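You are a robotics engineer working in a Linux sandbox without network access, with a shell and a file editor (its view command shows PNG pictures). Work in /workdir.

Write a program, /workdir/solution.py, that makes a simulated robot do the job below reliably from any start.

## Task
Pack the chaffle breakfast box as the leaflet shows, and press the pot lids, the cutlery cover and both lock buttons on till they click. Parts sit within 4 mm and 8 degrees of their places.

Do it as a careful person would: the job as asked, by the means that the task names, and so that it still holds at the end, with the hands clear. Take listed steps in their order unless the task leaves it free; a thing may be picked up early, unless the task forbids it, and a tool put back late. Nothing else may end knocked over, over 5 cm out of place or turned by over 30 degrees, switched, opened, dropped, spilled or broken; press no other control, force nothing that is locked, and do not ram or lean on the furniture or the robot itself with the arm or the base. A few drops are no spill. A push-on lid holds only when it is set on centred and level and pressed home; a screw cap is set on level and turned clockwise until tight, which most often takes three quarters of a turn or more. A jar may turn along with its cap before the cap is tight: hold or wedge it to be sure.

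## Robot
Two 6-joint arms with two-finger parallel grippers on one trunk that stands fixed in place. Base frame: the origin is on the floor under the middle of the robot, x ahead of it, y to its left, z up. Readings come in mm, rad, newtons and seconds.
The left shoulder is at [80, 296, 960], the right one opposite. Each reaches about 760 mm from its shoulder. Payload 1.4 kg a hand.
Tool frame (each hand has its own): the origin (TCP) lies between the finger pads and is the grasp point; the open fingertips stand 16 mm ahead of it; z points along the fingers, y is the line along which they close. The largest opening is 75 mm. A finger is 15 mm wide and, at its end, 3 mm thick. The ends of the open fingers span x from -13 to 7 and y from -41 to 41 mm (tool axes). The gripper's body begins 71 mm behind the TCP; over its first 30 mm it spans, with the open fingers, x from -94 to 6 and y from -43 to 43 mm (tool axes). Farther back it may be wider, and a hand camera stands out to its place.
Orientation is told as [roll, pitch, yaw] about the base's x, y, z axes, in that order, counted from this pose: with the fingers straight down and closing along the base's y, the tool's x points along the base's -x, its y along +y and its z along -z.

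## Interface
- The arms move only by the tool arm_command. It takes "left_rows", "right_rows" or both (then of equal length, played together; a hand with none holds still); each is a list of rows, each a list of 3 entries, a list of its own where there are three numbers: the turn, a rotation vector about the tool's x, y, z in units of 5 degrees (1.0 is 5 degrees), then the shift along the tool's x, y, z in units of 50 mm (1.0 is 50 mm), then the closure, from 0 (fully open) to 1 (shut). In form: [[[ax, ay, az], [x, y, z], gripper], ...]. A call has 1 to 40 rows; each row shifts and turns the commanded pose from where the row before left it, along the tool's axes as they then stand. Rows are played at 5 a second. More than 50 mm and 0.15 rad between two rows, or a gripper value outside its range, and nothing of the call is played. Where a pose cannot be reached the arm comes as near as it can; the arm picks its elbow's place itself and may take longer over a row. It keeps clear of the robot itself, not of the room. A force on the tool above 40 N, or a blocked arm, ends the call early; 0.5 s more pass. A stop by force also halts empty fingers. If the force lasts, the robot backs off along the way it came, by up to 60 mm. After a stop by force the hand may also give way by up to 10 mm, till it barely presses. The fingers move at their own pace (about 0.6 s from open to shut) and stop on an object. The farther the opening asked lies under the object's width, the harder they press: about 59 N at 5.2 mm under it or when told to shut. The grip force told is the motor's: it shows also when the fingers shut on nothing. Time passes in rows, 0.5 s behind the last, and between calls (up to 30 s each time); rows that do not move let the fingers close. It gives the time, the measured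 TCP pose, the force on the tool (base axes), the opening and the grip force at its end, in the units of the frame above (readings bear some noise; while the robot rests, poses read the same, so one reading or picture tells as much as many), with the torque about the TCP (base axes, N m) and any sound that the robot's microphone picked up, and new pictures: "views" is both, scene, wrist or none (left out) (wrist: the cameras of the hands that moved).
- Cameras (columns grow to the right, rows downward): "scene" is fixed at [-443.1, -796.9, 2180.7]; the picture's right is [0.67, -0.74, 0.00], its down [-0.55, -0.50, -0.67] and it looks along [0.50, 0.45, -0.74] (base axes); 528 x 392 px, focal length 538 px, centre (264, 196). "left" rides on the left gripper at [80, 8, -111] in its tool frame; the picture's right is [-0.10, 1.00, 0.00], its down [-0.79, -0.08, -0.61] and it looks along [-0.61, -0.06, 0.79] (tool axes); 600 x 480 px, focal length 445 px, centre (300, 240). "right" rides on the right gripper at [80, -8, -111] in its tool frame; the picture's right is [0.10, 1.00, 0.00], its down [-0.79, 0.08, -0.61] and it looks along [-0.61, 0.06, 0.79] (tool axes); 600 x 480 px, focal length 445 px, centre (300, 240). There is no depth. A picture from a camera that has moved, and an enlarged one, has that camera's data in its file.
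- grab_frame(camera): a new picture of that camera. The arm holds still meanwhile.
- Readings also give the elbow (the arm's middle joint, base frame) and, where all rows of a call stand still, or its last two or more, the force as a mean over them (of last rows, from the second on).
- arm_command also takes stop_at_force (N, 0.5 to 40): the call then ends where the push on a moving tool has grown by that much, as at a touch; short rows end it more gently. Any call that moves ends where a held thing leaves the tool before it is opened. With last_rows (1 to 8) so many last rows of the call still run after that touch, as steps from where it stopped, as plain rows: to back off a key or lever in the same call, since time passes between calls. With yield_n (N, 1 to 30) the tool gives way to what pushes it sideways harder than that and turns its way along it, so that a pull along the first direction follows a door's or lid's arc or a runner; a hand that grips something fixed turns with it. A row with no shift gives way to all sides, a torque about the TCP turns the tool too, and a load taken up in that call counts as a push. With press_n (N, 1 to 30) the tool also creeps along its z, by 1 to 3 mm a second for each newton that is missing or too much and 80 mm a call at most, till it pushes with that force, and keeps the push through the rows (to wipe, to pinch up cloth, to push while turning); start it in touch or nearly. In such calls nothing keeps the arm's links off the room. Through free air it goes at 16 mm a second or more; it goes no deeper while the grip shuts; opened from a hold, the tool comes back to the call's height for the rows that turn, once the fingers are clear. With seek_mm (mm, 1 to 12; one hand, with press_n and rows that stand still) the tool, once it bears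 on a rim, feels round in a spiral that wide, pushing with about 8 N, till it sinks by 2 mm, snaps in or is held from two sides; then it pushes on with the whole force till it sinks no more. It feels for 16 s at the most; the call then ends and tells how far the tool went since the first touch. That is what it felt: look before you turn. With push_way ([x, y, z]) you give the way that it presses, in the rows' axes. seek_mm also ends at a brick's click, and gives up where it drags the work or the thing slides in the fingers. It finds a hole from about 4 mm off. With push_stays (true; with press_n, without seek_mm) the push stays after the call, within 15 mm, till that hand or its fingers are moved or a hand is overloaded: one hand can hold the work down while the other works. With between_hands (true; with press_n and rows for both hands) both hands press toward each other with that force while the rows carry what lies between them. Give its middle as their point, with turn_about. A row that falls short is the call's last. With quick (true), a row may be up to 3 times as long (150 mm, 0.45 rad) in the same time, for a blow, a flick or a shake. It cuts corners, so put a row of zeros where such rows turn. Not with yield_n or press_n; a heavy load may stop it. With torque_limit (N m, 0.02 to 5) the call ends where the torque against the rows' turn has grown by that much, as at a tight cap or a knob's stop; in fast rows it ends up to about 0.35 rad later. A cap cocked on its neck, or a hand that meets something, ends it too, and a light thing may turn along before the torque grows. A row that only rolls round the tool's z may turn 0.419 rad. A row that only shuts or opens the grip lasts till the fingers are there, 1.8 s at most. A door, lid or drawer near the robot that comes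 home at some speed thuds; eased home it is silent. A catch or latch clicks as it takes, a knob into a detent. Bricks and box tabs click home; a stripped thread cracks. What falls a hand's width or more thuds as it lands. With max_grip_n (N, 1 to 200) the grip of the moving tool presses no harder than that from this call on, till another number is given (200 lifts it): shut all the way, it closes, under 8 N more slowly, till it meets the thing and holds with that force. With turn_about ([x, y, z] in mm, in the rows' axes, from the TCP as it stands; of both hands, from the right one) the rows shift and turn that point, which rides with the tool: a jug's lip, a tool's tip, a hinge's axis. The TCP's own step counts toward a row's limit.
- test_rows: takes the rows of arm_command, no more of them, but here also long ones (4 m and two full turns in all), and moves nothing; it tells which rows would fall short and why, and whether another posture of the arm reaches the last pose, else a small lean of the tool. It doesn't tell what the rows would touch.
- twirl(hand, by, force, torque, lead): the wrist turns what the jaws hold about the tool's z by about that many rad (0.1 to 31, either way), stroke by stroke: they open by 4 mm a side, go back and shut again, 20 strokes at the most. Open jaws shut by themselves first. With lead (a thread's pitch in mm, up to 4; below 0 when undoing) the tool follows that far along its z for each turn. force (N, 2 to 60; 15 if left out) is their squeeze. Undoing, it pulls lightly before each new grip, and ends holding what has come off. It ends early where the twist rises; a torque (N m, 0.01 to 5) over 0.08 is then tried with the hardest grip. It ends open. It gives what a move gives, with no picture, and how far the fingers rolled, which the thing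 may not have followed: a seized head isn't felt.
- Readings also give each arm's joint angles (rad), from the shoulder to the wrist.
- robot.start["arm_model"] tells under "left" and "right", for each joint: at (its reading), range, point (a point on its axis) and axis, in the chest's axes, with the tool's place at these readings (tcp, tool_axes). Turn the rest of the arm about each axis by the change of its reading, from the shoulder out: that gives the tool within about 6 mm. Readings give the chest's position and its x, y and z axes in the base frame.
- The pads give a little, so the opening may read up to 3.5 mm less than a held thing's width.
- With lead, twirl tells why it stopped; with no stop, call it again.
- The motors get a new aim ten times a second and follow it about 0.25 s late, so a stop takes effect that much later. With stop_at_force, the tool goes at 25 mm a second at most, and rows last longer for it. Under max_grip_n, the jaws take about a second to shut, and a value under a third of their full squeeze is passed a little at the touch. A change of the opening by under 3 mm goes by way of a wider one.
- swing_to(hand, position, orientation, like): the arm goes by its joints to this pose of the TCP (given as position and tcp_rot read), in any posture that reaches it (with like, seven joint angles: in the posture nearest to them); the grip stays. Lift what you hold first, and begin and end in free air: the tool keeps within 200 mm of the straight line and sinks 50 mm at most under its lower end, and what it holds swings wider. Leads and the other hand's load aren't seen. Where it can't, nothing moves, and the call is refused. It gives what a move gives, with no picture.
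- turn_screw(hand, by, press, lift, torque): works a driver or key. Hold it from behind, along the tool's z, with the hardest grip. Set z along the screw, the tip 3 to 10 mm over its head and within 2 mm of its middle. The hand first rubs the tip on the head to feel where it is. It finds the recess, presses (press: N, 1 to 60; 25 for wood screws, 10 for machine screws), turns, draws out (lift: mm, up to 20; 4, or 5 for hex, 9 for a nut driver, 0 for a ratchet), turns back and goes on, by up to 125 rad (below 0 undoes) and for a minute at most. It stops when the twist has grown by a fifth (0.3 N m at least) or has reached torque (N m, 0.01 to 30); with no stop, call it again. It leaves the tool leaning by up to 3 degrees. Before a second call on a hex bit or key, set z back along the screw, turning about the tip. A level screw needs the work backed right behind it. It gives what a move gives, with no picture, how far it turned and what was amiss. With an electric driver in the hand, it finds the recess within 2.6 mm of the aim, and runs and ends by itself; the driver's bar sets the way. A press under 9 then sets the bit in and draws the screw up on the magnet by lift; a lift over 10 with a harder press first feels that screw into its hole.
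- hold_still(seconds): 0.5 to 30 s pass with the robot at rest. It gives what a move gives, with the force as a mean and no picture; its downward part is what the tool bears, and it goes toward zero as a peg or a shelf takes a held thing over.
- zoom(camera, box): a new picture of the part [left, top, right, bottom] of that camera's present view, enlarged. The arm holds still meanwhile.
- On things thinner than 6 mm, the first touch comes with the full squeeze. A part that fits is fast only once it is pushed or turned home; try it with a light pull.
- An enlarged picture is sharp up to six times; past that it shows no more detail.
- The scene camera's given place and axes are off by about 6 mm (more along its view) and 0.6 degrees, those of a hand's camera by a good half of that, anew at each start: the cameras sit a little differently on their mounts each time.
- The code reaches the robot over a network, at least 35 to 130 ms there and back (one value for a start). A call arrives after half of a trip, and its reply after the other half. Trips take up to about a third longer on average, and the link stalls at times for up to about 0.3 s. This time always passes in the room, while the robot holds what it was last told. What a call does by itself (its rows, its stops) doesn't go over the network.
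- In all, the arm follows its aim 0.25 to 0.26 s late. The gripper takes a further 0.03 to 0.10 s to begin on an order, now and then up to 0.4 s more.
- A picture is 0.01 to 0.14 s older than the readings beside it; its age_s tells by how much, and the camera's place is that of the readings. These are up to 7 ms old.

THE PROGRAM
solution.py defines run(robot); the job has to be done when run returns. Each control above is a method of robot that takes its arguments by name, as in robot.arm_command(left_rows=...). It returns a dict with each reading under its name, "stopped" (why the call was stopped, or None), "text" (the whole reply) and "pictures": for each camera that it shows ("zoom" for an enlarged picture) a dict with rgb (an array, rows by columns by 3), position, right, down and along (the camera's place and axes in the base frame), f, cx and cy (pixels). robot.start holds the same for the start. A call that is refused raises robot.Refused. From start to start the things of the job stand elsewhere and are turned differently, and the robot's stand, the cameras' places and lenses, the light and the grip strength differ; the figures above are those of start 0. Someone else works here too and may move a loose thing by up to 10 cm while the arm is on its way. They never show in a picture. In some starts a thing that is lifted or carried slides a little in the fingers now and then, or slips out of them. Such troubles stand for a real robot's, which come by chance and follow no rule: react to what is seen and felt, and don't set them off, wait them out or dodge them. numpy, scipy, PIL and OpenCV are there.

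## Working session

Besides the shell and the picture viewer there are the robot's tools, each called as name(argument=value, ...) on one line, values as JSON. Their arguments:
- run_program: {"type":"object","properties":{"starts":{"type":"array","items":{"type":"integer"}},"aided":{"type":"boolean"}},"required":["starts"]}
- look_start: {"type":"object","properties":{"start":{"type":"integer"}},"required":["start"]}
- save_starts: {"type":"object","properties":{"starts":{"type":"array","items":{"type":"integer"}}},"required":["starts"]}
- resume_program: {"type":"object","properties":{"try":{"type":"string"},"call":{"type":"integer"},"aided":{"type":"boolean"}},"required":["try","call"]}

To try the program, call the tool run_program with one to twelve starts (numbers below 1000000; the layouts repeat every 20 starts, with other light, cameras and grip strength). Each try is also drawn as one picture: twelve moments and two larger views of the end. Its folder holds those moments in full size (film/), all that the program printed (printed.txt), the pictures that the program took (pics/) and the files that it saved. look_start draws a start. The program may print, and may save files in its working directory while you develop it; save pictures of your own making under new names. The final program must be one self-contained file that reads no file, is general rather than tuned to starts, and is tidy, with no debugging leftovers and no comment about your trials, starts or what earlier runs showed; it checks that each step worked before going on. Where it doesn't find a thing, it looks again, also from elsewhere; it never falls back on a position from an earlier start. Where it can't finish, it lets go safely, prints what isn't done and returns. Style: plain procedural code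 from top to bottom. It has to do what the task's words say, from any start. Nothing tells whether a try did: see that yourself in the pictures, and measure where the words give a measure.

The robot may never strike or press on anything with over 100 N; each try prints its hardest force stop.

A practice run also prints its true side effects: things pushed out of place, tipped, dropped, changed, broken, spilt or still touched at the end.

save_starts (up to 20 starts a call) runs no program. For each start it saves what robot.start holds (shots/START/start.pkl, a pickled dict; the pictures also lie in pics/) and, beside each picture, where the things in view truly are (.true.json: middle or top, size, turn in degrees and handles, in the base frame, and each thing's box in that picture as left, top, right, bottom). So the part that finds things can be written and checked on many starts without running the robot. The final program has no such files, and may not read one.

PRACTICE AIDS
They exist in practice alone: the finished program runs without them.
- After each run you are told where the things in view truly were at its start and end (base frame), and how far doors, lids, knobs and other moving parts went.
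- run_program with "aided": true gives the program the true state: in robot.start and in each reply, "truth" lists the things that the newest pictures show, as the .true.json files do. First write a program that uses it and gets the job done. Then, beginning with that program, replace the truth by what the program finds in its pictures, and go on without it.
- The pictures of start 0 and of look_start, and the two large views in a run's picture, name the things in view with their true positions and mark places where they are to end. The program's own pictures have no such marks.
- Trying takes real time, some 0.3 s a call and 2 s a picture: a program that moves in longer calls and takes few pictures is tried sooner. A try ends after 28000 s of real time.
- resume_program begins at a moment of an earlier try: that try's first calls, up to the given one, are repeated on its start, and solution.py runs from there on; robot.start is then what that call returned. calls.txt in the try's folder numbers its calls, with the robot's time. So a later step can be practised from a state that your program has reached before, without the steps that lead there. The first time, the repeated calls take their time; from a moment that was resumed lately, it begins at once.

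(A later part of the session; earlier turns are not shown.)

```bash
cd /workdir; cat src/k_job.py; cat /tmp/k7.py
```

```text
# ---------------------------------------------------------------- the job

# The leaflet's steps in their order: the part, what it goes on, and its seat there.
STEPS = ([('long divider', 'box', shift(z=FLOOR) @ about(2, np.pi / 2))]
         + [('short divider', 'box', shift(x, y, FLOOR)) for x, y in zip((-55, 55), DIVIDER_ROWS)]
         + [('sausage', 'box', shift(55.2, y, FLOOR + 0.2)) for y in SAUSAGE_ROWS[::-1]]
         + [('ice pack', 'box', shift(-55.2, 66.2, FLOOR))]
         + [('chaffle', 'box', shift(-55.2, y, FLOOR)) for y in CHAFFLE_ROWS]
         + [(pot, 'box', shift(x, RING_ROW, FLOOR)) for pot, x in zip(('syrup pot', 'cheese pot'), RINGS)]
         + [('pot lid', pot, shift(z=29)) for pot in ('syrup pot', 'cheese pot')]
         + [('lid', 'box', shift(z=RIM))]
         + [('button', 'box', shift(x, 0, RIM + 4.9)) for x in PINS]
         + [('fork', 'lid', shift(0, 11.8, 4.2)), ('spoon', 'lid', shift(0, -11.8, 4.2)), ('cover', 'lid', shift(z=7.3))])
FLAT = ('dividers', 'lid', 'ice pack', 'rack', 'cover', 'board', 'cheese pot', 'syrup pot', 'fork', 'spoon', 'pot lid', 'button')
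LEAST = [0.5]
FIXED = ('rack', 'board', 'stand')


def lacking(name):
    return max(sum(step[0] == name for step in STEPS), 1) - sum(part['kind'] == name for part in PARTS)


def take_stock():
    """Looks over the table and finds all that is on it."""
    y, PARTS[1:] = WORLD['box']['pose'][1, 3], []
    views = survey((260, y - 520), (830, y + 600))
    map_table(views)
    low, high = table_corners()
    for names, flat in ((FLAT, True), (('ice pack', 'chaffle', 'sausage'), False)):
        for name in filter(lacking, names):
            PARTS.extend(dict(kind=name, pose=pose, hand=None) for pose in find(name, views, low - 40, high + 40, lacking(name), flat))
        if flat:
            recalibrate(views, list(PARTS))
    for stand in [part for part in PARTS if part['kind'] == 'dividers']:
        stand.update(kind='stand', place=stand['pose'])
        PARTS.extend(dict(kind=name, pose=stand['pose'] @ pose, hand=None, on=stand) for name, pose in IN_STAND)
    for name, _, _ in STEPS:
        if lacking(name):
            PARTS.append(dict(kind=name, pose=None, hand=None))
            look_for(PARTS[-1])


def choose_pick(part, task):
    """The hand and the grip for picking a part up, if any: one that can set it down too, or else pass it on."""
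    name, maps, options = part['kind'], relief(), []
    taken = {hand: leavings(hand, name, task) for hand in SIDE}
    for hand in hands_for(part['pose']):
        grips = picks(hand, part, maps)
        if len(grips['mark']):
            options.append((top_mark(grips) - 20, hand, grips))
            if len(taken[hand]['mark']) and grips['sound'][0]:
                both = improved(hand, name, varied(grips, 250), [taking(part, maps), task])
                options.append((top_mark(both), hand, both))
    for mark, hand, grips in list(options):
        hope = mark + 20 + top_mark(taken[OTHER[hand]]) - 8
        if 'leave' not in grips and grips['sound'][:1].any() and hope > max(option[0] for option in options) and KINDS[name]['size'][0] > 60:
            plan = plan_handover(hand, name, grips, taken[OTHER[hand]], maps)
            if plan:
                options.append((plan['mark'] - 9.5, hand, plan['given']))
    if not options:
        return None, None
    _, hand, grips = max(options, key=lambda option: (option[2]['sound'][:1].any(), option[0]))
    return hand, some_of(grips, [0])


def park(part, hands):
    """Stands a held part on the table, within reach of one of the hands."""
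    task = parking(part, relief(), hands)
    way = way_down(part, task)
    if not len(way['mark']):
        raise Setback(f'there is no way to set the {part["kind"]} down')
    set_down(part, task, way['leave'])


def change_grip(part, task, direct):
    """Passes a held part on, or stands it on the table, if that makes for a better grip; tells whether it did."""
    hand, name, maps = part['hand'], part['kind'], relief()
    taken, large = leavings(OTHER[hand], name, task), KINDS[name]['size'][0] > 60
    if large and top_mark(taken) - 7.5 > top_mark(direct):
        plan = plan_handover(hand, name, in_hand(part), taken, maps)
        if plan and plan['taken']['mark'][0] - 7.5 > top_mark(direct):
            hand_over(part, plan)
            return True
    if len(direct['mark']):
        return False
    if 'divider' in name or part['which'] and name != 'lid':
        grips = best_of(square_grips(name, 1500))
        plan = plan_handover(hand, name, in_hand(part), some_of(grips, grips['which'] == 0), maps)
        if plan:
            hand_over(part, plan)
            return True
    park(part, [hand if top_mark(leavings(hand, name, task)) > top_mark(taken) else OTHER[hand]])
    return True


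def recover(trouble):
    """Gets the hands clear after a setback and finds what has been lost."""
    print('trying again, because', trouble)
    for hand, arm in ARMS.items():
        update_held()
        part, arm['sag'] = arm['part'], 0.3 * arm['sag']
        if part and not feels(hand, part['width']):
            part['lost'] = True
            let_go(hand, 15)
        elif part and part.pop('astray', False):
            park(part, [hand])
            part['lost'] = True
        if headroom(hand, true_joints(hand)[None], relief())[0] < 0:
            rise(hand, 20)
    for hand, arm in sorted(ARMS.items(), key=lambda item: bool(item[1]['part'])):
        if any(part.get('lost') for part in PARTS) if arm['part'] else arm_gap(hand, true_joints(hand)) < 60:
            stand_aside(hand)
    for part in PARTS:
        if part is WORLD['box'] and part['pose'] is None:
            return
        if part.get('lost') or part['pose'] is None:
            look_for(part)
            part['lost'] = False


def persist(action, *arguments, tries=10):
    """Does an action, and tries it anew after each setback."""
    trouble = None
    for _ in range(tries):
        try:
            if trouble:
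                recover(trouble)
            return action(*arguments)
        except TROUBLES as setback:
            trouble = setback
    raise trouble


def take_up(part, task_for):
    """Picks a part up with a task in mind; a far one is first drawn near enough for a good grip."""
    while True:
        hand, grips = choose_pick(part, task_for(relief([part])))
        stand, sound = lowest(part), bool(hand) and grips['sound'][0]
        far = min(norm((centre_of(part) - shoulder(h))[:2]) for h in SIDE) > 560
        if sound or part.get('fetches', 0) >= 4:
            break
        if stand['kind'] == 'stand':
            fetch(part)
        elif far and stand is part and (not hand or top_mark(grips) < LEAST[0]):
            draw_near(part)
        else:
            break
        part['fetches'] = part.get('fetches', 0) + 1
    if not hand:
        part['lost'] = True
        raise Setback(f'no hand can get hold of the {part["kind"]}')
    if sound and stand['kind'] == 'stand' and len(riders(stand)) == 1 and overturn(stand, 27):
        turn_back(hand, part)
    else:
        grab(hand, part, grips)
        lift_out(hand, part, sound)


def deliver(part, task_for, base=None):
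    """Takes a part to where a task wants it, changing the grip on the way if need be; returns the hand that left it."""
    for _ in range(4):
        if not part['hand']:
            take_up(part, task_for)
        hand, task = part['hand'], task_for(relief())
        way = way_down(part, task)
        if top_mark(way) > 2.5 or not change_grip(part, task, way):
            set_down(part, task, way['leave'], base)
            return hand
    raise Setback(f'no grip serves for the {part["kind"]}')


def box_goal():
    """Where the box is within easy reach with few things in the way, and those things."""
    box, others = WORLD['box']['pose'], [part for part in standing() if lowest(part) is not WORLD['box']]
    dx, dy = (v.ravel() for v in np.meshgrid(np.arange(0., -200, -5), np.arange(-100., 101, 10)))
    corners = apply(shift(dx, dy) @ box, panel(-55, 55, -65, 65, 0))[..., :2]
    far = np.min([norm(corners - shoulder(hand)[:2]) for hand in SIDE], 0).max(1)
    costs = (np.maximum(far - 500, 0) / 18) ** 2 + np.hypot(dx, dy) / 300 + (3 if riders(WORLD['box']) else 0.3) * (np.hypot(dx, dy) > 0)
    costs += np.maximum(400 - box[0, 3] - dx, 0) / 50 * (dx < 0)
    costs[box[0, 3] + dx - 105 < table_corners()[0][0]] = np.inf
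    waiting = [part for part in others if not part.get('done')]
    for name, on, seat in STEPS:
        for part in [part for part in waiting if part['kind'] == name and on == 'box'][:1]:
            waiting = [other for other in waiting if other is not part]
            reaches = {hand: norm((centre_of(part) - shoulder(hand))[:2]) for hand in SIDE}
            hands = [hand for hand in SIDE if reaches[hand] <= max(580, min(reaches.values()))]
            far = np.min([norm(((shift(dx, dy) @ box @ seat)[:, :3, 3] - shoulder(hand))[:, :2]) for hand in hands], 0)
            costs += np.clip((far - 550) / 60, 0, 1) * (2 if 'divider' in name else 0.8)
    shares, in_way = np.linspace(0.2, 1, 5)[:, None], []
    for part in others:
        points = apply(part['pose'], KINDS[part['kind']]['cloud'])
        local = abs(apply(inverse(shift(dx * shares, dy * shares) @ box), points)[..., :2]) - [111 + 24 * (points[:, 2].max() > TABLE + 48), 83]
        gaps = local.max(-1).min(-1)
        in_way.append((gaps.min(0) < min(6, gaps[:, dx ** 2 + dy ** 2 == 0].min() - 1)) | (gaps[-1] < (6 if part['kind'] in FIXED else 15)))
        costs += in_way[-1] * (100 if part['kind'] in FIXED or 'divider' in part['kind'] else 1 + KINDS[part['kind']]['size'][0] / 150)
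    k = costs.argmin()
    return shift(dx[k], dy[k]) @ box, [part for part, hit in zip(others, in_way) if hit[k] and part['kind'] not in FIXED]


def drag_box(goal):
    """Draws the box over the table by its wall."""
    box, maps, options = WORLD['box'], relief(), []
    move = shift(*(goal - box['pose'])[:2, 3], 0)
    for hand in [hand for hand in SIDE if not ARMS[hand]['part']]:
        grips = picks(hand, box, maps)
        ease = comfort(hand, move @ box['pose'] @ grips['tool'])
        options.append((hand, best_of({**grips, 'mark': np.where(ease > 0.2, grips['mark'] + ease, -np.inf)}, 1)))
    hand, grips = max(options, key=lambda option: top_mark(option[1]))
    if not len(grips['mark']):
        raise Setback('no hand can get hold of the box')
    grab(hand, box, grips)
    drag(hand, move @ tool_pose(hand), box, move @ box['pose'])
    last_look(hand, box, tool_pose(hand) @ shift(z=HOVER), relief())


def bring_box_near():
    """Draws the box to where the arms reach into all of it, having put aside what is in the way."""
    box = WORLD['box']
    goal, in_way = box_goal()
    if riders(box):
        box['place'] = box['pose']
    if norm((goal - box['pose'])[:2, 3]) > 8:
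        lane = [solid(np.vstack([apply(pose, block(-135, 135, -95, 95, 0, RIM)) for pose in (box['pose'], goal)]))]
        for part in [arm['part'] for arm in ARMS.values() if arm['part'] and in_way] + in_way:
            deliver(part, lambda maps: parking(part, maps, list(SIDE), lane))
        drag_box(goal)
    box['place'] = box['pose']


def seat_error(part, pose):
    """How far (mm) and by what angle (degrees) a part is off its seat; of cutlery, the roll is not judged."""
    shape = KINDS[part['kind']]
    turns = unscrew(inverse(pose) @ part['pose'] @ shape['alike'])[:, 3:] * [part['kind'] not in RELEASE, 1, 1]
    return centre_of(part) - apply(pose, [shape['middle']])[0], norm(turns).min() / DEG


def in_seat(part, pose):
    """Whether a part sits well enough. The ice pack has play between its walls, and no room for fingers."""
    miss, angle = seat_error(part, pose)
    return norm(miss[:2]) < (5.5 if part['kind'] in SNUG else 3.6) and miss[2] < 3 and angle < 7


def check_seat(hand, part, seat):
    """Looks from both hands whether a part that has just been let go sits as it should, or has caught on something."""
    views, prior, pose = look_at_both(hand, part, [true_joints(hand)]), resting(part, 3, 4, 0.6), part['pose']
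    seated, lean = fit_widely(part, views, prior, pose)[2], min(14 / KINDS[part['kind']]['size'][0], 0.17)
    if seated < 0.75:
        loose = resting(part, 3, 4, 10)
        fits = [fit_part(part, views, loose, start=pose @ shift(z=z) @ about(1, k * lean)) for z, k in ((0, 0), (7, 0), (7, 1), (7, -1))]
        pose, _, support, count, _ = max(fits, key=lambda fit: fit[2] * min(fit[3], 40))
        if support > max(seated + 0.1, 0.5) and count > 25:
            follow(part, pose)
            prior = loose
    if observe(views, bearers(part['on']) + [(part, prior)])[1][-1] < 0.35:
        part.update(lost=True, on=None)
        raise Setback(f'the {part["kind"]} is not in its seat')
    if not in_seat(part, part['on']['pose'] @ seat):
        raise Setback(f'the {part["kind"]} sits askew')


def pack(part, base, seat):
    """Puts a part into its seat, unless it has just been found there, and presses it home if it is to click."""
    name = part['kind']
    if part.pop('found', False) and not part['hand'] and in_seat(part, base['pose'] @ seat):
        part.update(on=base, seat=seat)
    else:
        hand = deliver(part, lambda maps: seating(part, base['pose'] @ seat, maps), base)
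        if name not in PRESSED or not part['clicked']:
            check_seat(hand, part, seat)
    if name in PRESSED and not part.get('clicked') and not press_home(part):
        part['presses'] = part.get('presses', 0) + 1
        if part['presses'] < 2 or seat_error(part, base['pose'] @ seat)[0][2] > 1:
            raise Setback(f'the {name} has not clicked')
    part['done'] = True
    for arm in ARMS.values():
        arm['shunned'].clear()


def do_step(name, on, seat):
    """One step of the leaflet, with the part of its kind that is best to be had."""
    box, base = WORLD['box'], next(part for part in PARTS if part['kind'] == on)
    if 'place' not in box or norm((box['pose'] - box['place'])[:2, 3]) > 25:
        bring_box_near()

    def distance(part):
        return min(norm(centre_of(part) - shoulder(hand)) for hand in SIDE) * (-1 if 'divider' in name else 1)
    part = min((part for part in PARTS if part['kind'] == name and not part.get('done')),
               key=lambda part: (not part['hand'], part.get('on') is not base, distance(part)))
    if name == 'lid' and not part['hand'] and part['pose'][1, 0] > 0:
        part['pose'] = part['pose'] @ about(2, np.pi)
    pack(part, base, seat)


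def make_ready():
    """Finds the box, calibrates both arms on it and takes stock of the table."""
    persist(find_box)
    for hand in ('right', 'left'):
        persist(calibrate_arm, hand)
        persist(travel, hand, home(hand))
    persist(take_stock, tries=3)


def make_safe():
    """Sets down what the hands hold and takes them clear of the table."""
    for hand, arm in ARMS.items():
        with contextlib.suppress(*TROUBLES):
            if arm['part']:
                persist(park, arm['part'], [hand], tries=2)
        with contextlib.suppress(*TROUBLES):
            grip(hand, max(arm['opening'], 30))
            arm['part'] = None
            if headroom(hand, true_joints(hand)[None], relief())[0] < 0:
                rise(hand, 20)
            travel(hand, home(hand))


def run(robot):
    left = list(STEPS)
    try:
        begin(robot)
        make_ready()
        while left:
            persist(do_step, *left[0])
            left.pop(0)
    except TROUBLES as trouble:
        print('stopped, because', trouble)
    make_safe()
    print('not in place: ' + ', '.join(step[0] for step in left) if left else 'the box is packed')
import sys; sys.path.insert(0,'/workdir/dev')
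from dry import *
import glob,drv
for s in sys.argv[1].split(','):
    reset(); drv.restore(sorted(glob.glob('/workdir/ck/%s_*.ck'%s))[0]); W['t']=0
    for h,a in ARMS.items(): set_errors(h,a['errors']); a.update(q=read_joints(h,home(h)),sag=np.zeros(6),opening=75.); a['aim']=a['q'].copy()
    core.look_for=lambda p:None
    osl=core.slide
    def slide(h,g,*a,**k):
        if sys._getframe(1).f_code.co_name=='draw_near': print('   ',drv.tdesc(g),apply(g,[[0,0,16]])[0].round(),'comfort %.2f'%comfort(h,g))
        return osl(h,g,*a,**k)
    core.slide=slide
    for p in list(PARTS):
        d=min(norm((centre_of(p)-shoulder(h))[:2]) for h in SIDE)
        if p['kind'] in('chaffle','ice pack') and d>700:
            for k in range(2):
                print(s,p['kind'],centre_of(p).round()); t=time.time()
                try: core.draw_near(p)
                except Setback as e: print(e)
                sg=np.sign(p['pose'][:2,1]@(centre_of(p)-shoulder('left'))[:2]); w=KINDS[p['kind']]['size'][1]/2
                if k==0: p['pose']=p['pose']@shift(0,-sg*w,0)@about(0,sg*np.pi/2)@shift(0,sg*w,0)
                print('  %.1f s'%(time.time()-t),'pick',top_mark(picks('left',p,relief())))
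    core.slide=osl
```

```bash
cd /workdir; cat src/h_grips.py
```

```text
# ---------------------------------------------------------------- choosing grips

PAD = np.array([(x, 0, z) for z in np.arange(14, -11, -2.5) for x in np.arange(3, max(-13, 0.92 * z - 19), -2.5)])
FACE_CENTRE = np.array([100, 70])


def pinch(width, corners, enough, frame=np.eye(4), merit=0.):
    """Two opposite faces of a part, across the y of a frame; enough is the area (mm2) that holds well."""
    face = np.zeros(2 * FACE_CENTRE[::-1], np.float32)
    cv2.fillConvexPoly(face, cv2.convexHull(np.round(corners + FACE_CENTRE).astype(np.int32)), 1)
    return dict(width=width, face=cv2.blur(face, (3, 3)), points=cv2.findNonZero(face)[:, 0] - FACE_CENTRE,
                enough=enough, frame=frame, merit=merit)


def area(x0, x1, z0, z1):
    return block(x0, x1, 0, 0, z0, z1)[:, ::2]


def lying_pinch(height, length, thick):
    """Across the height of a plate that has fallen over."""
    return pinch(height, area(-length / 2, length / 2, -thick / 2, thick / 2), 10 * thick, shift(z=height / 2) @ about(0, np.pi / 2), -1.)


PINCHES = {
    'long divider': [pinch(3, area(-77, 77, 2, 53), 200), lying_pinch(54, 150, 6)],
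    'short divider': [pinch(3, area(-50, 50, 2, 53), 200), lying_pinch(54, 96, 6)],
    'chaffle': [pinch(12.8, 43 * np.c_[np.cos(np.linspace(0, np.pi)), np.sin(np.linspace(0, np.pi))], 170), lying_pinch(46.4, 12, 9)],
    'ice pack': [pinch(24, area(-41, 41, 5, 50), 120), lying_pinch(53, 80, 13)],
    'sausage': [pinch(19.8, area(-36, 36, 8, 12), 50)],
    'syrup pot': [pinch(38.2, area(-2, 2, 1, 37), 70)], 'cheese pot': [pinch(38.2, area(-2, 2, 1, 37), 70)],
    'pot lid': [pinch(45.2, area(-2, 2, 1, 9), 32)], 'button': [pinch(20, area(-2, 2, 1, 12), 42)],
    'fork': [pinch(10.8, area(-65, 18, 2, 8), 50)], 'spoon': [pinch(10.8, area(-65, 18, 2, 8), 50)],
    'cover': [pinch(57.2, area(-78, 78, 1, 11), 90)],
    'lid': [pinch(49.6, area(-75, 75, 5, 16), 100)] + [pinch(2.6, area(-40, 40, 5, 16), 100, shift(y=y), -2.) for y in (-23.5, 23.5)],
    'box': [pinch(9.5, area(-4.7, 4.7, 25, 54), 130, shift(y=s * 78.1)) for s in (1, -1)]
    + [pinch(2.5, area(30 * e, 95 * e, 30, 61), 220, shift(y=s * 81.5)) for s in (1, -1) for e in (1, -1)]}
SLANTED = {'long divider': 1., 'short divider': 1., 'chaffle': 1.2, 'ice pack': 1.2, 'sausage': 0.8,
           'lid': 0.3, 'cover': 0.15, 'fork': 0.4, 'spoon': 0.4}
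DROPS = {'sausage': (0, 8), 'ice pack': (0, 26), 'fork': (6, 11), 'spoon': (6, 11), 'chaffle': (0, 8)}
RELEASE = {'fork': 3, 'spoon': 3}
LEVEL_MERIT = np.array([-np.inf, 0, 1.4, 2.3, 2.8, 3.])
HOVER = 45.


def shape_grips(name, which, tools):
    """Centres tool poses, in the part's frame, between the faces of their pinches and tells how well they hold.

    A tool may come at a slant; 'grip' is its pose once the part has turned into the fingers.
    A grip is 'sound' if the part may be lifted with it.
    """
    count = len(tools)
    out = dict(which=which, tool=tools.copy(), grip=tools.copy(), sound=np.zeros(count, bool),
               span=np.zeros(count), width=np.zeros(count), mark=np.zeros(count))
    for k, faces in enumerate(PINCHES[name]):
        these = which == k
        local = inverse(faces['frame']) @ tools[these]
        pads, sign = apply(local, PAD), np.sign(local[:, 1, 1])
        across = local[:, :3, 1] * sign[:, None]
        reaches, areas, middle = [], [], 0
        for s in (1, -1):
            way = (s * faces['width'] / 2 - pads[..., 1]) / across[:, 1:2]
            hits = pads[..., ::2] + way[..., None] * across[:, None, ::2]
            touch = lookup(faces['face'], hits + FACE_CENTRE)
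            reaches.append(np.where(touch > 0.3, s * way, -200).max(1, initial=-200))
            areas.append(touch.sum(1) * 6.25)
            middle = middle + (touch * hits[..., 0]).sum(1) / (2 * touch.sum(1) + 1e-6)
        local[:, :3, 3] += across * (reaches[0] - reaches[1])[:, None] / 2
        slant, hold = np.arccos(np.minimum(across[:, 1], 1)), np.minimum(*areas) / faces['enough']
        square = screw(np.c_[0 * across, unit(np.cross(across, [0, 1, 0])) * slant[:, None]]) @ local
        square[:, :3, 3] = local[:, :3, 3] * [1, 0, 1]
        lever = abs(middle - apply(inverse(faces['frame']), [KINDS[name]['middle']])[0, 0])
        out['tool'][these], out['grip'][these] = faces['frame'] @ local, faces['frame'] @ square
        out['span'][these], out['width'][these] = sum(reaches), faces['width']
        out['sound'][these] = (hold > 0.6) & (slant < (0.08 if 'divider' in name else 0.22))
        out['mark'][these] = np.where((hold > 0.25) & (slant < SLANTED.get(name, 0) + 0.01),
                                      faces['merit'] + 4 * np.minimum(hold, 1) - lever / 30 - 3 * slant, -np.inf)
    return out


def some_of(table, rows):
    return {key: column[rows] for key, column in table.items()}


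def together(*tables):
    return {key: np.concatenate([table[key] for table in tables]) for key in tables[0]}


def best_of(table, count=None):
    order = np.argsort(-table['mark'])
    return some_of(table, order[np.isfinite(table['mark'][order])][:count])


def spots_on(name, which):
    """Poses on the upper faces of pinches."""
    spots = np.zeros((len(which), 4, 4))
    for k, faces in enumerate(PINCHES[name]):
        x, z = faces['points'][RANDOM.integers(len(faces['points']), size=(2, (which == k).sum()))].T
        spots[which == k] = faces['frame'] @ shift(x[:, 0], 0, z.max(1))
    return spots


def pad_spots(count):
    return shift(*-PAD[RANDOM.integers(len(PAD) // 2, size=count)].T)


def square_grips(name, count):
    """Grips that come square to the faces."""
    which = RANDOM.integers(len(PINCHES[name]), size=count)
    turns = about(1, np.pi + RANDOM.uniform(-1.3, 1.3, count) * RANDOM.choice([0.3, 1], count)) @ about(2, RANDOM.choice([0, np.pi], count))
    return shape_grips(name, which, spots_on(name, which) @ turns @ pad_spots(count))


def slanting_grips(hand, part, count=20000):
    """Grips that come from where the arm can reach."""
    name, away, batches = part['kind'], (centre_of(part) - shoulder(hand))[:2], []
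    least = np.arcsin(np.clip((norm(away) - 600) / 240, 0, 0.75))
    while len(batches) < 15 and sum(np.isfinite(batch['mark']).sum() for batch in batches) < 1500:
        which = RANDOM.integers(len(PINCHES[name]), size=count)
        yaw, lean, roll = RANDOM.uniform([-1.3, least, -2.1], [1.3, 1.3, 2.1], (count, 3)).T
        yaw = np.arctan2(away[1], away[0]) + yaw * RANDOM.choice([0.4, 1], count)
        tools, spots = about(2, yaw) @ about(1, -lean) @ about(2, roll) @ about(1, np.pi), part['pose'] @ spots_on(name, which)
        tools[:, :3, 3] = spots[:, :3, 3]
        good = np.flatnonzero(abs((tools[:, :3, 1] * spots[:, :3, 1]).sum(1)) > np.cos(SLANTED[name]))
        tools, which = tools[good] @ pad_spots(len(good)), which[good]
        good = np.flatnonzero(tools[:, 2, 3] + (tools[:, 2, :3] @ np.vstack(BODY + CAMERA).T).min(1) > TABLE + 2)
        good = good[comfort(hand, tools[good]) > 0][:3000]
        batches.append(shape_grips(name, which[good], inverse(part['pose']) @ tools[good]))
    return together(*batches)


def comfort(hand, tools, q=None):
    """How easily the arm takes tool poses: 1 with room to spare, below 0 where it cannot."""
    q = solve_joints(hand, tools) if q is None else q
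    reach = 516 * (np.cos(0.09) - np.cos((np.nan_to_num(q[..., 2]) - 0.24) / 2))
    return np.minimum(np.minimum(joint_room(hand, q) / 0.15, reach / 20), 1)


def rate(hand, tools, openings, worth, maps, lift):
    """Marks for tool poses at which to take or leave a part, coming from and going to a height above."""
    shape = tools.shape[:-2]
    tools, openings, worth = tools.reshape(-1, 4, 4), np.broadcast_to(openings, shape).ravel(), np.broadcast_to(worth, shape).ravel()
    marks, worth = np.full(len(tools), -np.inf), worth - np.arccos(np.clip(-tools[:, 2, 2], -1, 1)) ** 2
    some = np.flatnonzero(np.isfinite(worth) & (tools[:, 2, 2] < -0.25))
    for height in (lift, 0):
        q = solve_joints(hand, shift(z=height) @ tools[some])
        ease = comfort(hand, None, q)
        worth[some] += ease
        some, q = some[ease > 0.1], q[ease > 0.1]
    marks[some] = worth[some] + LEVEL_MERIT[clearance(tools[some], openings[some], maps)] - 0.12 * abs(q - true_joints(hand))[:, 5]
    cramped = (norm((tools[some, :3, 3] - shoulder(hand))[:, :2]) < 370) | (tools[some, 0] @ [86, 0, -120, 1] < 215) | (tools[some, 0, 3] < 290)
    cramped &= np.isfinite(marks[some])
    marks[some[cramped][body_gap(hand, q[cramped]) < 0]] = -np.inf
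    for tool in ARMS[hand]['shunned']:
        marks[some] -= 2 * np.exp(-(norm(tools[some, :2, 3] - tool[:2, 3]) / 40) ** 2 - ((tools[some, :3, :3] - tool[:3, :3]) ** 2).sum((1, 2)) / 0.3)
    return marks.reshape(shape)


def spin_of(name, numbers):
    """Turns about a part's spin axis, chosen by numbers from 0 to 1."""
    shape = KINDS[name]
    angles = {2: 2 * np.pi * numbers, 0: 0.7 * (2 * numbers - 1) * abs(2 * numbers - 1), None: 0 * numbers}[shape['spin']]
    return shift(*shape['middle']) @ about(shape['spin'] or 0, angles) @ shift(*-shape['middle'])


def taking(part, maps):
    """The task of picking a part up. A way of doing it: the spin of the grip about the part, and the opening."""
    name, spares = part['kind'], (5, 7) if part.get('on') is WORLD['box'] else (7, 29)

    def tools_for(grips, ways):
        return (part['pose'] @ spin_of(name, ways[:, 0]) @ grips['tool'][:, None],
                np.minimum(grips['span'][:, None] + np.interp(ways[:, 1], (0, 1), spares), FULL_OPENING))

    def judge(hand, grips, ways):
        tools, openings = tools_for(grips, ways)
        tipping = abs((part['pose'] @ (grips['tool'] - grips['grip']))[:, 2, 1:2])
        return rate(hand, tools, openings, -(6 if 'divider' in name else 0 if name == 'sausage' else 3) * tipping - openings / 60, maps, HOVER)
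    return dict(key='take', judge=judge, tools=tools_for, size=2, count=4 if KINDS[name]['spin'] is None else 40)


def seating(part, seat, maps):
    """The task of setting a part into its seat. A way of doing it: its spin, its end for end, the height to let go from."""
    name, lift = part['kind'], max(25., TABLE + RIM + 14 - seat[2, 3])

    def drop_for(ways):
        return np.interp(ways[:, 2], (0.23, 1), DROPS.get(name, (0, 0)))

    def poses_for(ways):
        return seat @ about(2, np.pi * (ways[:, 1] > 0.5) * KINDS[name]['flip']) @ spin_of(name, ways[:, 0])

    def judge(hand, grips, ways):
        tools = shift(z=drop_for(ways)) @ poses_for(ways) @ grips['grip'][:, None]
        worth = -0.15 * drop_for(ways) - 3 * (ways[:, 1] > 0.5) * (name == 'lid')
        return rate(hand, tools, grips['width'][:, None] + (0 if name in RELEASE else 4), worth, maps, lift)
    return dict(key='leave', judge=judge, drop=drop_for, poses=poses_for, size=3, lift=lift,
                count=40 if KINDS[name]['spin'] is not None else 12 if name in DROPS else 4)


def parking(part, maps, hands, reserved=()):
    """The task of standing a part on a free spot within reach of one of the hands. A way of doing it: turn and place."""
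    shape, here = KINDS[part['kind']], centre_of(part)[:2]
    taken = np.where(WORLD['table'], maps[0], 2 * TABLE)
    stamp(taken, reserved)
    room = cv2.distanceTransform((taken < TABLE + 2).astype(np.uint8), cv2.DIST_L2, 3)
    spots = np.argwhere(room[::5, ::5] > 16 + shape['size'][1] / 2) * 5 + ORIGIN
    spots = spots[np.argsort(np.min([np.maximum(norm(spots - shoulder(h)[:2]), 480) for h in hands], 0) + norm(spots - here) / 5)[:2500]]

    def poses_for(ways):
        x, y = spots[(ways[:, 1] % 1 * len(spots)).astype(int)].T
        return shift(x, y, TABLE) @ about(2, 2 * np.pi * ways[:, 0])

    def judge(hand, grips, ways):
        poses = poses_for(ways)
        free = room[cells(apply(poses, shape['cloud']))].min(1)
        far = np.min([norm(poses[:, :2, 3] - shoulder(h)[:2]) for h in hands], 0)
        worth = np.where(free > 14, np.minimum(free, 35) / 12 - 3, -np.inf) - np.maximum(far - 480, 0) / 30 - norm(poses[:, :2, 3] - here) / 400
        return rate(hand, poses @ grips['grip'][:, None], grips['width'][:, None] + 10, worth, maps, HOVER)
    return dict(key='leave', judge=judge, drop=lambda ways: 0 * ways[:, 0], poses=poses_for, size=2, lift=HOVER, count=240)


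def with_task(hand, grips, task, known=None, more=1):
    """The grips that serve for a task as well, each with its best way of doing it; known ways are varied."""
    count = task['count'] * more
    ways = (RANDOM.permuted(np.indices((count, task['size']))[0], axis=0) + RANDOM.random((count, task['size']))) / count
    if known is not None:
        varied = known[RANDOM.integers(len(known), size=count // 3)]
        ways = np.vstack([known[:2], varied + RANDOM.normal(size=varied.shape) * RANDOM.choice([0.015, 0.1], varied.shape), ways[:count // 4 + 1]])
    marks = task['judge'](hand, grips, ways)
    return best_of({**grips, 'mark': grips['mark'] + marks.max(1), task['key']: ways[marks.argmax(1)]})


def improved(hand, name, grips, tasks, rounds=3):
    """Of the grips and of variations of the best, those that serve for all the tasks, the best first."""
    grips = best_of(grips)
    for task in tasks:
        grips = with_task(hand, grips, task)
    for turn in range(rounds if len(grips['mark']) else 0):
        parents = some_of(grips, (RANDOM.random(200) ** 2 * min(len(grips['mark']), 16)).astype(int))
        slanting = abs(parents['tool'] - parents['grip']).max((1, 2)) > 0.005
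        moves = RANDOM.normal(size=(200, 6)) * [5, 0, 3, 0.1, 0.16, 0.1] * RANDOM.choice([0.25, 1], (200, 1)) * 0.8 ** turn
        moves[~slanting, 3::2] = 0
        children = shape_grips(name, parents['which'], parents['tool'] @ screw(moves))
        children = best_of(some_of(children, children['sound'] >= parents['sound']))
        for task in tasks:
            children = with_task(hand, children, task, grips[task['key']][:8])
        grips = best_of(together(grips, children))
    return grips


def top_mark(grips):
    return grips['mark'].max(initial=-np.inf)


def sound_first(grips):
    return some_of(grips, grips['sound']) if grips['sound'].any() else grips


def picks(hand, part, maps):
    """The ways for a hand to get hold of a part, the best first; only the sound ones if there are any."""
    name, task = part['kind'], taking(part, maps)
    grips = sound_first(improved(hand, name, square_grips(name, 300 if KINDS[name]['spin'] is not None else 1500), [task]))
    if name in SLANTED and not (top_mark(grips) > 7 and grips['sound'][0]):
        grips = best_of(together(grips, improved(hand, name, slanting_grips(hand, part), [task], rounds=8)))
    return sound_first(grips)


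def leavings(hand, name, task):
    """The grips with which a hand can set a part down, the best first."""
    return sound_first(improved(hand, name, square_grips(name, 20000 // max(task['count'], 25)), [task], rounds=2))


# ---------------------------------------------------------------- passing a part from hand to hand

HAND_BALLS = np.array([(x, s * y, z, r, s) for s in (1, -1) for x, y, z, r in
                       ((-2, 1, 10, 7), (-7, 2, -1, 11), (-13, 4, -17, 18), (-12, 8, -42, 19), (-40, 8, -48, 22))]
                      + [(x, y, -82, 42, 0) for x in (-22, -66) for y in (-31, 31)]
                      + [(-44, 0, -130, 36, 0), (-44, 0, -175, 40, 0), (86, 0, -120, 27, 0), (35, 0, -120, 22, 0)], float)


def hand_balls(tools, openings):
    return apply(tools, HAND_BALLS[:, :3] + np.multiply.outer(openings, HAND_BALLS[:, 4:] * [0, 0.5, 0]))


def backing(name, grip):
    """How far back along its fingers a hand must go from a grip for them to be clear of the part."""
    return FINGERTIP + 6 - apply(inverse(grip), KINDS[name]['hull'])[..., 2].min(-1)


def varied(grips, count):
    """The best grips, leaving out those that are much like a better one."""
    for step in (5, 7, 10, 14, 20):
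        keys = np.c_[grips['which'], grips['grip'][:, :3, 3] / step, grips['grip'][:, :3, 2] * 28 / step, grips['grip'][:, :3, 1]].round()
        rows = np.sort(np.unique(keys, axis=0, return_index=True)[1])
        if len(rows) < 1.5 * count:
            break
    return some_of(grips, rows[:count])


def plan_handover(hand, name, given, taken, maps):
    """The best pair of grips for giving and for taking a part, with the part's pose in the air; None if there is none."""
    given, other, shape = varied(given, 50), OTHER[hand], KINDS[name]
    taken = varied(taken, 4000 // (len(given['mark']) + 4))
    turns = shape['alike'][::9 if shape['spin'] is not None else 1]
    taken = together(*[{**taken, 'grip': turn @ taken['grip']} for turn in turns])
    radii, giver, gaps = HAND_BALLS[:, 3], hand_balls(given['grip'], given['width']).astype(np.float32), np.inf
    for back in (0, 25):
        taker = hand_balls(taken['grip'] @ shift(z=-back), taken['width'] + 18).astype(np.float32)
        gaps = np.minimum(gaps, [(norm(taker[:, :, None] - balls) - radii[:, None] - radii).min((1, 2)) for balls in giver])
        body = (norm(taker[:, 10:, None] - shape['cloud']) - radii[10:, None]).min((1, 2))
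        gaps = np.where(body > 0, gaps, -1)
    marks = np.where(gaps > 3, given['mark'][:, None] + taken['mark'] + np.minimum(gaps, 12) / 6, -np.inf)
    for _ in range(12):
        i, j = np.unravel_index(marks.argmax(), marks.shape)
        if not np.isfinite(marks[i, j]):
            break
        poses = shift(*RANDOM.uniform([300, -160, TABLE + 110], [480, 160, TABLE + 240], (12000, 3)).T)
        poses[:, :3, :3] = Rotation.from_quat(RANDOM.normal(size=(len(poses), 4))).as_matrix()
        ease = np.ones(len(poses))
        for h, tool, spare in ((hand, given['grip'][i], 5), (other, taken['grip'][j], 30)):
            for back in (0, backing(name, tool) + spare):
                ease = np.minimum(ease, comfort(h, poses @ tool @ shift(z=-back)))
                poses, ease = poses[ease > 0.5], ease[ease > 0.5]
        q, other_q = solve_joints(hand, poses @ given['grip'][i]), solve_joints(other, poses @ taken['grip'][j])
        a, b = balls(hand, q), balls(other, other_q)
        apart = norm(a[:, :, None] - b[:, None]) - ARM_BALLS[:, 4:] - ARM_BALLS[:, 4]
        room = np.min([apart[:, :10].min((1, 2)), apart[:, :, :10].min((1, 2)), body_gap(hand, q) + 10, body_gap(other, other_q) + 10,
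                       arm_gap(other, other_q, home(hand)) - 30, headroom(hand, q, maps), headroom(other, other_q, maps), above(poses, shape['cloud'], maps[-1])], 0)
        if (room > 20).any():
            worth = np.where(room > 20, ease + np.minimum(room, 50) / 50 - (poses[:, 2, 3] - TABLE) / 150, -np.inf)
            return dict(given=some_of(given, [i]), taken=some_of(taken, [j]), pose=poses[worth.argmax()], mark=marks[i, j])
        marks -= 0.3 * np.outer(given['grip'][:, :3, 2] @ given['grip'][i, :3, 2] > 0.95, taken['grip'][:, :3, 2] @ taken['grip'][j, :3, 2] > 0.95)
        marks[i, j] = -np.inf
    return None
```

```bash
cd /workdir; cat src/d_space.py | sed -n 1,218p
```

```text
# ---------------------------------------------------------------- free space

TABLE = 740.
ORIGIN = np.array([100., -1000.])
MAP_SIZE = (900, 1800)
MARGINS = (1, 2, 4, 7, 12)
PARTS = []


def cells(points):
    ij = (points[..., :2] - ORIGIN).astype(np.int32)
    return np.clip(ij[..., 0], 0, MAP_SIZE[0] - 1), np.clip(ij[..., 1], 0, MAP_SIZE[1] - 1)


def stamp(heights, solids):
    """Raises a height map to the tops of solids."""
    for planes, corners in solids:
        i, j = cells(np.array([corners.min(0) - 10, corners.max(0) + 10]))
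        x, y = np.ogrid[i[0]:i[1] + 1, j[0]:j[1] + 1]
        a, b, c, d = planes.T[:, :, None, None].astype(np.float32)
        c = np.where(abs(c) < 1e-4, np.float32(1e-4), c)
        z = -(a * (x + ORIGIN[0] + 0.5).astype(np.float32) + (b * (y + ORIGIN[1] + 0.5) + d).astype(np.float32)) / c
        up = c[:, 0, 0] > 0
        top = z[up].min(0)
        window = heights[i[0]:i[1] + 1, j[0]:j[1] + 1]
        np.maximum(window, np.where(top > z[~up].max(0), top, 0), out=window)


def standing(without=()):
    return [p for p in PARTS if p['pose'] is not None and not p['hand'] and not any(p is w for w in without)]


def relief(without=(), extra=()):
    """Height maps of all that stands on the table, one for each margin that may be kept from it."""
    things = np.zeros(MAP_SIZE, np.float32)
    for part in standing(without):
        stamp(things, moved(part['pose'], KINDS[part['kind']]['solids']))
    stamp(things, extra)
    return [cv2.dilate(np.maximum(things + 0.5 * m, WORLD['fixtures']), np.ones((2 * m + 1, 2 * m + 1), np.uint8))
            for m in MARGINS]


def finger_cloud():
    """Points on both shut fingers, and the side that each belongs to."""
    points = []
    for z in np.r_[16:-20:-4, -20:-72:-6]:
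        x0, x1, thick = (np.interp(-z, -FINGER[:, 0], FINGER[:, k]) for k in (1, 2, 3))
        xs = np.linspace(x0, x1, 4 if z == 16 else 3)
        points += [(x, s * y, z, s) for s in (1, -1) for x in xs for y in (0, thick)]
    return np.array(points)


def block_cloud(corners, spacing):
    low, high = corners.min(0), corners.max(0)
    points = np.array(list(itertools.product(*(np.linspace(a, b, int((b - a) / spacing) + 2) for a, b in zip(low, high)))))
    return points[((points == low) | (points == high)).sum(1) > 1]


FINGER_CLOUD = finger_cloud()
BODY_CLOUD = np.vstack([block_cloud(corners, 16) for corners in BODY + CAMERA])


def fingers(opening):
    return FINGER_CLOUD[:, :3] + FINGER_CLOUD[:, 3:] * [0, opening / 2, 0]


def over_cells(tools, points, openings=0.):
    """For points that ride with tools, their heights and their cells in the flattened map. A fourth column tells the finger."""
    rows = np.concatenate([tools[:, :3, :3], tools[:, :3, 1:2] * np.reshape(openings, (-1, 1, 1)) / 2, tools[:, :3, 3:]], -1)
    rows[:, :2, 4] -= ORIGIN
    columns = np.c_[points, np.zeros((len(points), 4 - points.shape[1])), np.ones(len(points))].astype(np.float32)
    x, y, z = (rows[:, k].astype(np.float32) @ columns.T for k in range(3))
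    return z, x.astype(np.int32) * MAP_SIZE[1] + y.astype(np.int32)


def above(tools, points, heights):
    z, cell = over_cells(tools, points)
    return (z - heights.take(cell, mode='clip')).min(1)


def clearance(tools, openings, maps):
    """For each tool pose, how many of the margins the hand keeps; 0 where it collides."""
    level = np.zeros(len(tools), int)
    for first in range(0, len(tools), 1000):
        some = np.arange(first, min(first + 1000, len(tools)))
        z, cell = over_cells(tools[some], FINGER_CLOUD, openings[some])
        for heights in maps:
            free = (z > heights.take(cell, mode='clip')).all(1)
            if heights is maps[0]:
                free[free] = above(tools[some[free]], BODY_CLOUD, maps[3]) > 4
            some, z, cell = some[free], z[free], cell[free]
            level[some] += 1
    return level


ARM_BALLS = np.array([(1, 0, 0, z, 48) for z in (0, 90, 180, 264)] + [(2, x, 0, 57, 52) for x in (60, 120, 185, 252)]
                     + [(3, 60, 0, -72, 44), (4, 0, 0, 0, 42),
                        (6, -44, 0, -125, 36), (6, -44, 30, -78, 52), (6, -44, -30, -78, 52),
                        (6, -22, 25, -30, 36), (6, -22, -25, -30, 36), (6, 0, 25, 0, 22), (6, 0, -25, 0, 22),
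                        (6, 86, 0, -120, 26), (6, 35, 0, -120, 26)], float)


def balls(hand, q):
    F = links(hand, q)
    return np.stack([apply(F[int(b[0])], [b[1:4]])[..., 0, :] for b in ARM_BALLS], -2)


def body_gap(hand, q):
    """How far the hand is from where it would meet its own upper arm, the arms' plate or the trunk."""
    centres = balls(hand, q)[..., 9:, :]
    along = apply(inverse(links(hand, q)[1]), centres)
    gaps = [norm(along - np.clip(along, 0, [0, 0, 264])) - 50,
            norm(np.maximum(centres[..., ::2] - [150, 890], 0)) - 8,
            norm(np.maximum(abs(centres[..., :2]) - [90, 130], 0))]
    return (np.min(gaps, 0) - ARM_BALLS[9:, 4]).min(-1)


def carried(hand):
    """The corners of the part in the hand, in the tool frame."""
    part = ARMS[hand]['part']
    return apply(part['grasp'], KINDS[part['kind']]['cloud']) if part else np.zeros((0, 3))


def arm_gap(hand, q, other_q=None):
    """The distance between the arms, with what they hold, for each set of joint angles."""
    clouds = []
    for h, angles in ((hand, q), (OTHER[hand], true_joints(OTHER[hand]) if other_q is None else other_q)):
        load = carried(h)
        load = load[::len(load) // 24 + 1]
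        clouds.append((np.concatenate([balls(h, angles), apply(links(h, angles)[6], load)], -2),
                       np.r_[ARM_BALLS[:, 4], np.full(len(load), 15.)]))
    (a, ra), (b, rb) = clouds
    return (norm(a[..., :, None, :] - b[..., None, :, :]) - ra[:, None] - rb).min((-1, -2))


def headroom(hand, q, maps):
    """How far the arm and its load stay above the things on the table."""
    cloud = np.vstack([BODY_CLOUD, fingers(ARMS[hand]['opening']), carried(hand)])
    wrist = balls(hand, q)[:, 6:10] - [0, 0, 40]
    return np.minimum(above(links(hand, q)[6], cloud, maps[-1]), (wrist[..., 2] - maps[-1][cells(wrist)]).min(1))


def raised(hand, q, height):
    """Joint angles with the tool lifted, and drawn back where it would be out of reach."""
    tool = links(hand, q)[6]
    inward = unit(shoulder(hand)[:2] - tool[:2, 3])
    for back in (0, 10, 25, 50, 90):
        new = solve_joints(hand, shift(*(inward * back), height) @ tool)
        new[3] = min(new[3], HIGH[3] - 0.02 + ARMS[hand]['errors'][9])
        if joint_room(hand, new) > 0:
            return new
    return q


def home(hand):
    s = SIDE[hand]
    return solve_joints(hand, shift(290, 440 * s, 950) @ about(2, 0.55 * s) @ about(1, np.pi - 0.1))


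def route(hand, goal, maps):
    """A way for the joints that passes over everything, or None. An open pot is kept level."""
    start, part = true_joints(hand), ARMS[hand]['part']
    full = bool(part) and KINDS[part['kind']].get('full', False)

    def gaps(q):
        lean = np.arccos(np.clip((links(hand, q)[6] @ part['grasp'])[:, 2, 2], -1, 1)).max() / DEG if full else 0
        return np.array([headroom(hand, q, maps).min(), arm_gap(hand, q).min(), body_gap(hand, q).min(), 12 - lean])
    least = np.minimum([10, 25, 0, 0], gaps(np.array([start, goal])) - [1, 4, 1, 3])
    ways = [[start, goal]]
    for height in (25, 55, 90, 140):
        a, b = raised(hand, start, height), raised(hand, goal, height)
        ways += [[start, b, goal], [start, a, goal], [start, a, b, goal]]
    a, b = solve_joints(hand, links(hand, np.array([start, goal]))[6] @ shift(z=-70))
    ways += [way for way in ([start, b, goal], [start, a, goal], [start, a, b, goal]) if joint_room(hand, np.array(way[1:-1])).min() > 0]
    back = start + (home(hand) - start) * [1, 0, 0, 0, 0, 0]
    ways += [[start, via, raised(hand, goal, 70), goal] for via in (back, (start + home(hand)) / 2)]
    ways += [[start, raised(hand, start, 70), home(hand), raised(hand, goal, 70), goal]]
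    for direct, way in itertools.product((True, False) if full else (False, True), ways):
        if direct:
            tools = links(hand, way)[6]
            way = np.vstack([start] + [straight(hand, a, b)[1:] for a, b in zip(tools, tools[1:])])
            if joint_room(hand, way[1:]).min() < -0.01 or abs(np.diff(way, axis=0)).max() > 1:
                continue
        if (gaps(in_rows(hand, way, 0.3)) >= least).all():
            return list(way)
    return None


def stand_aside(hand):
    """Takes a hand out of the middle; what it holds keeps its lean."""
    maps, goal = relief(), home(hand)
    if ARMS[hand]['part']:
        tools = about(2, SIDE[hand] * (true_joints(hand)[0] - goal[0]) + RANDOM.normal(size=300) * 0.3) @ tool_pose(hand)
        tools[:, :3, 3] = RANDOM.uniform([300, 380, 850], [450, 520, 980], (300, 3)) * [1, SIDE[hand], 1]
        q = solve_joints(hand, tools)
        q = q[joint_room(hand, q) > 0.05]
        q = q[(headroom(hand, q, maps) > 20) & (body_gap(hand, q) > 5)]
        goal = min(q, key=lambda angles: norm(angles - goal), default=true_joints(hand))
    travel(hand, goal, maps)


def travel(hand, goal, maps=None, rest=0):
    """Brings an arm to true joint angles through free air; the other arm makes way if need be.

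    An arm that is or was nearly stretched takes longer to come to rest.
    """
    maps, other, loaded = maps or relief(), OTHER[hand], bool(ARMS[hand]['part'])
    may_yield = norm(true_joints(other) - home(other)) > 0.1 and norm(goal - home(hand)) > 0 and not ARMS[other]['part']
    way = None if may_yield and arm_gap(hand, goal) < 30 else route(hand, goal, maps)
    if way is None and may_yield:
        travel(other, home(other), maps)
        way = route(hand, goal, maps)
    if way is None:
        raise Setback(f'no free way for the {hand} arm')
    stretched = min(q[2] for q in way) < 0.95
    way = np.clip([ARMS[hand]['aim']] + [read_joints(hand, q) + ARMS[hand]['sag'] for q in way[1:]], LOW - [0, 0, 0.06, 0, 0, 0], HIGH)
    send(hand, in_rows(hand, way, 0.7 if loaded or stretched else 1., loaded or stretched), rest * (7 if stretched else 1))
```

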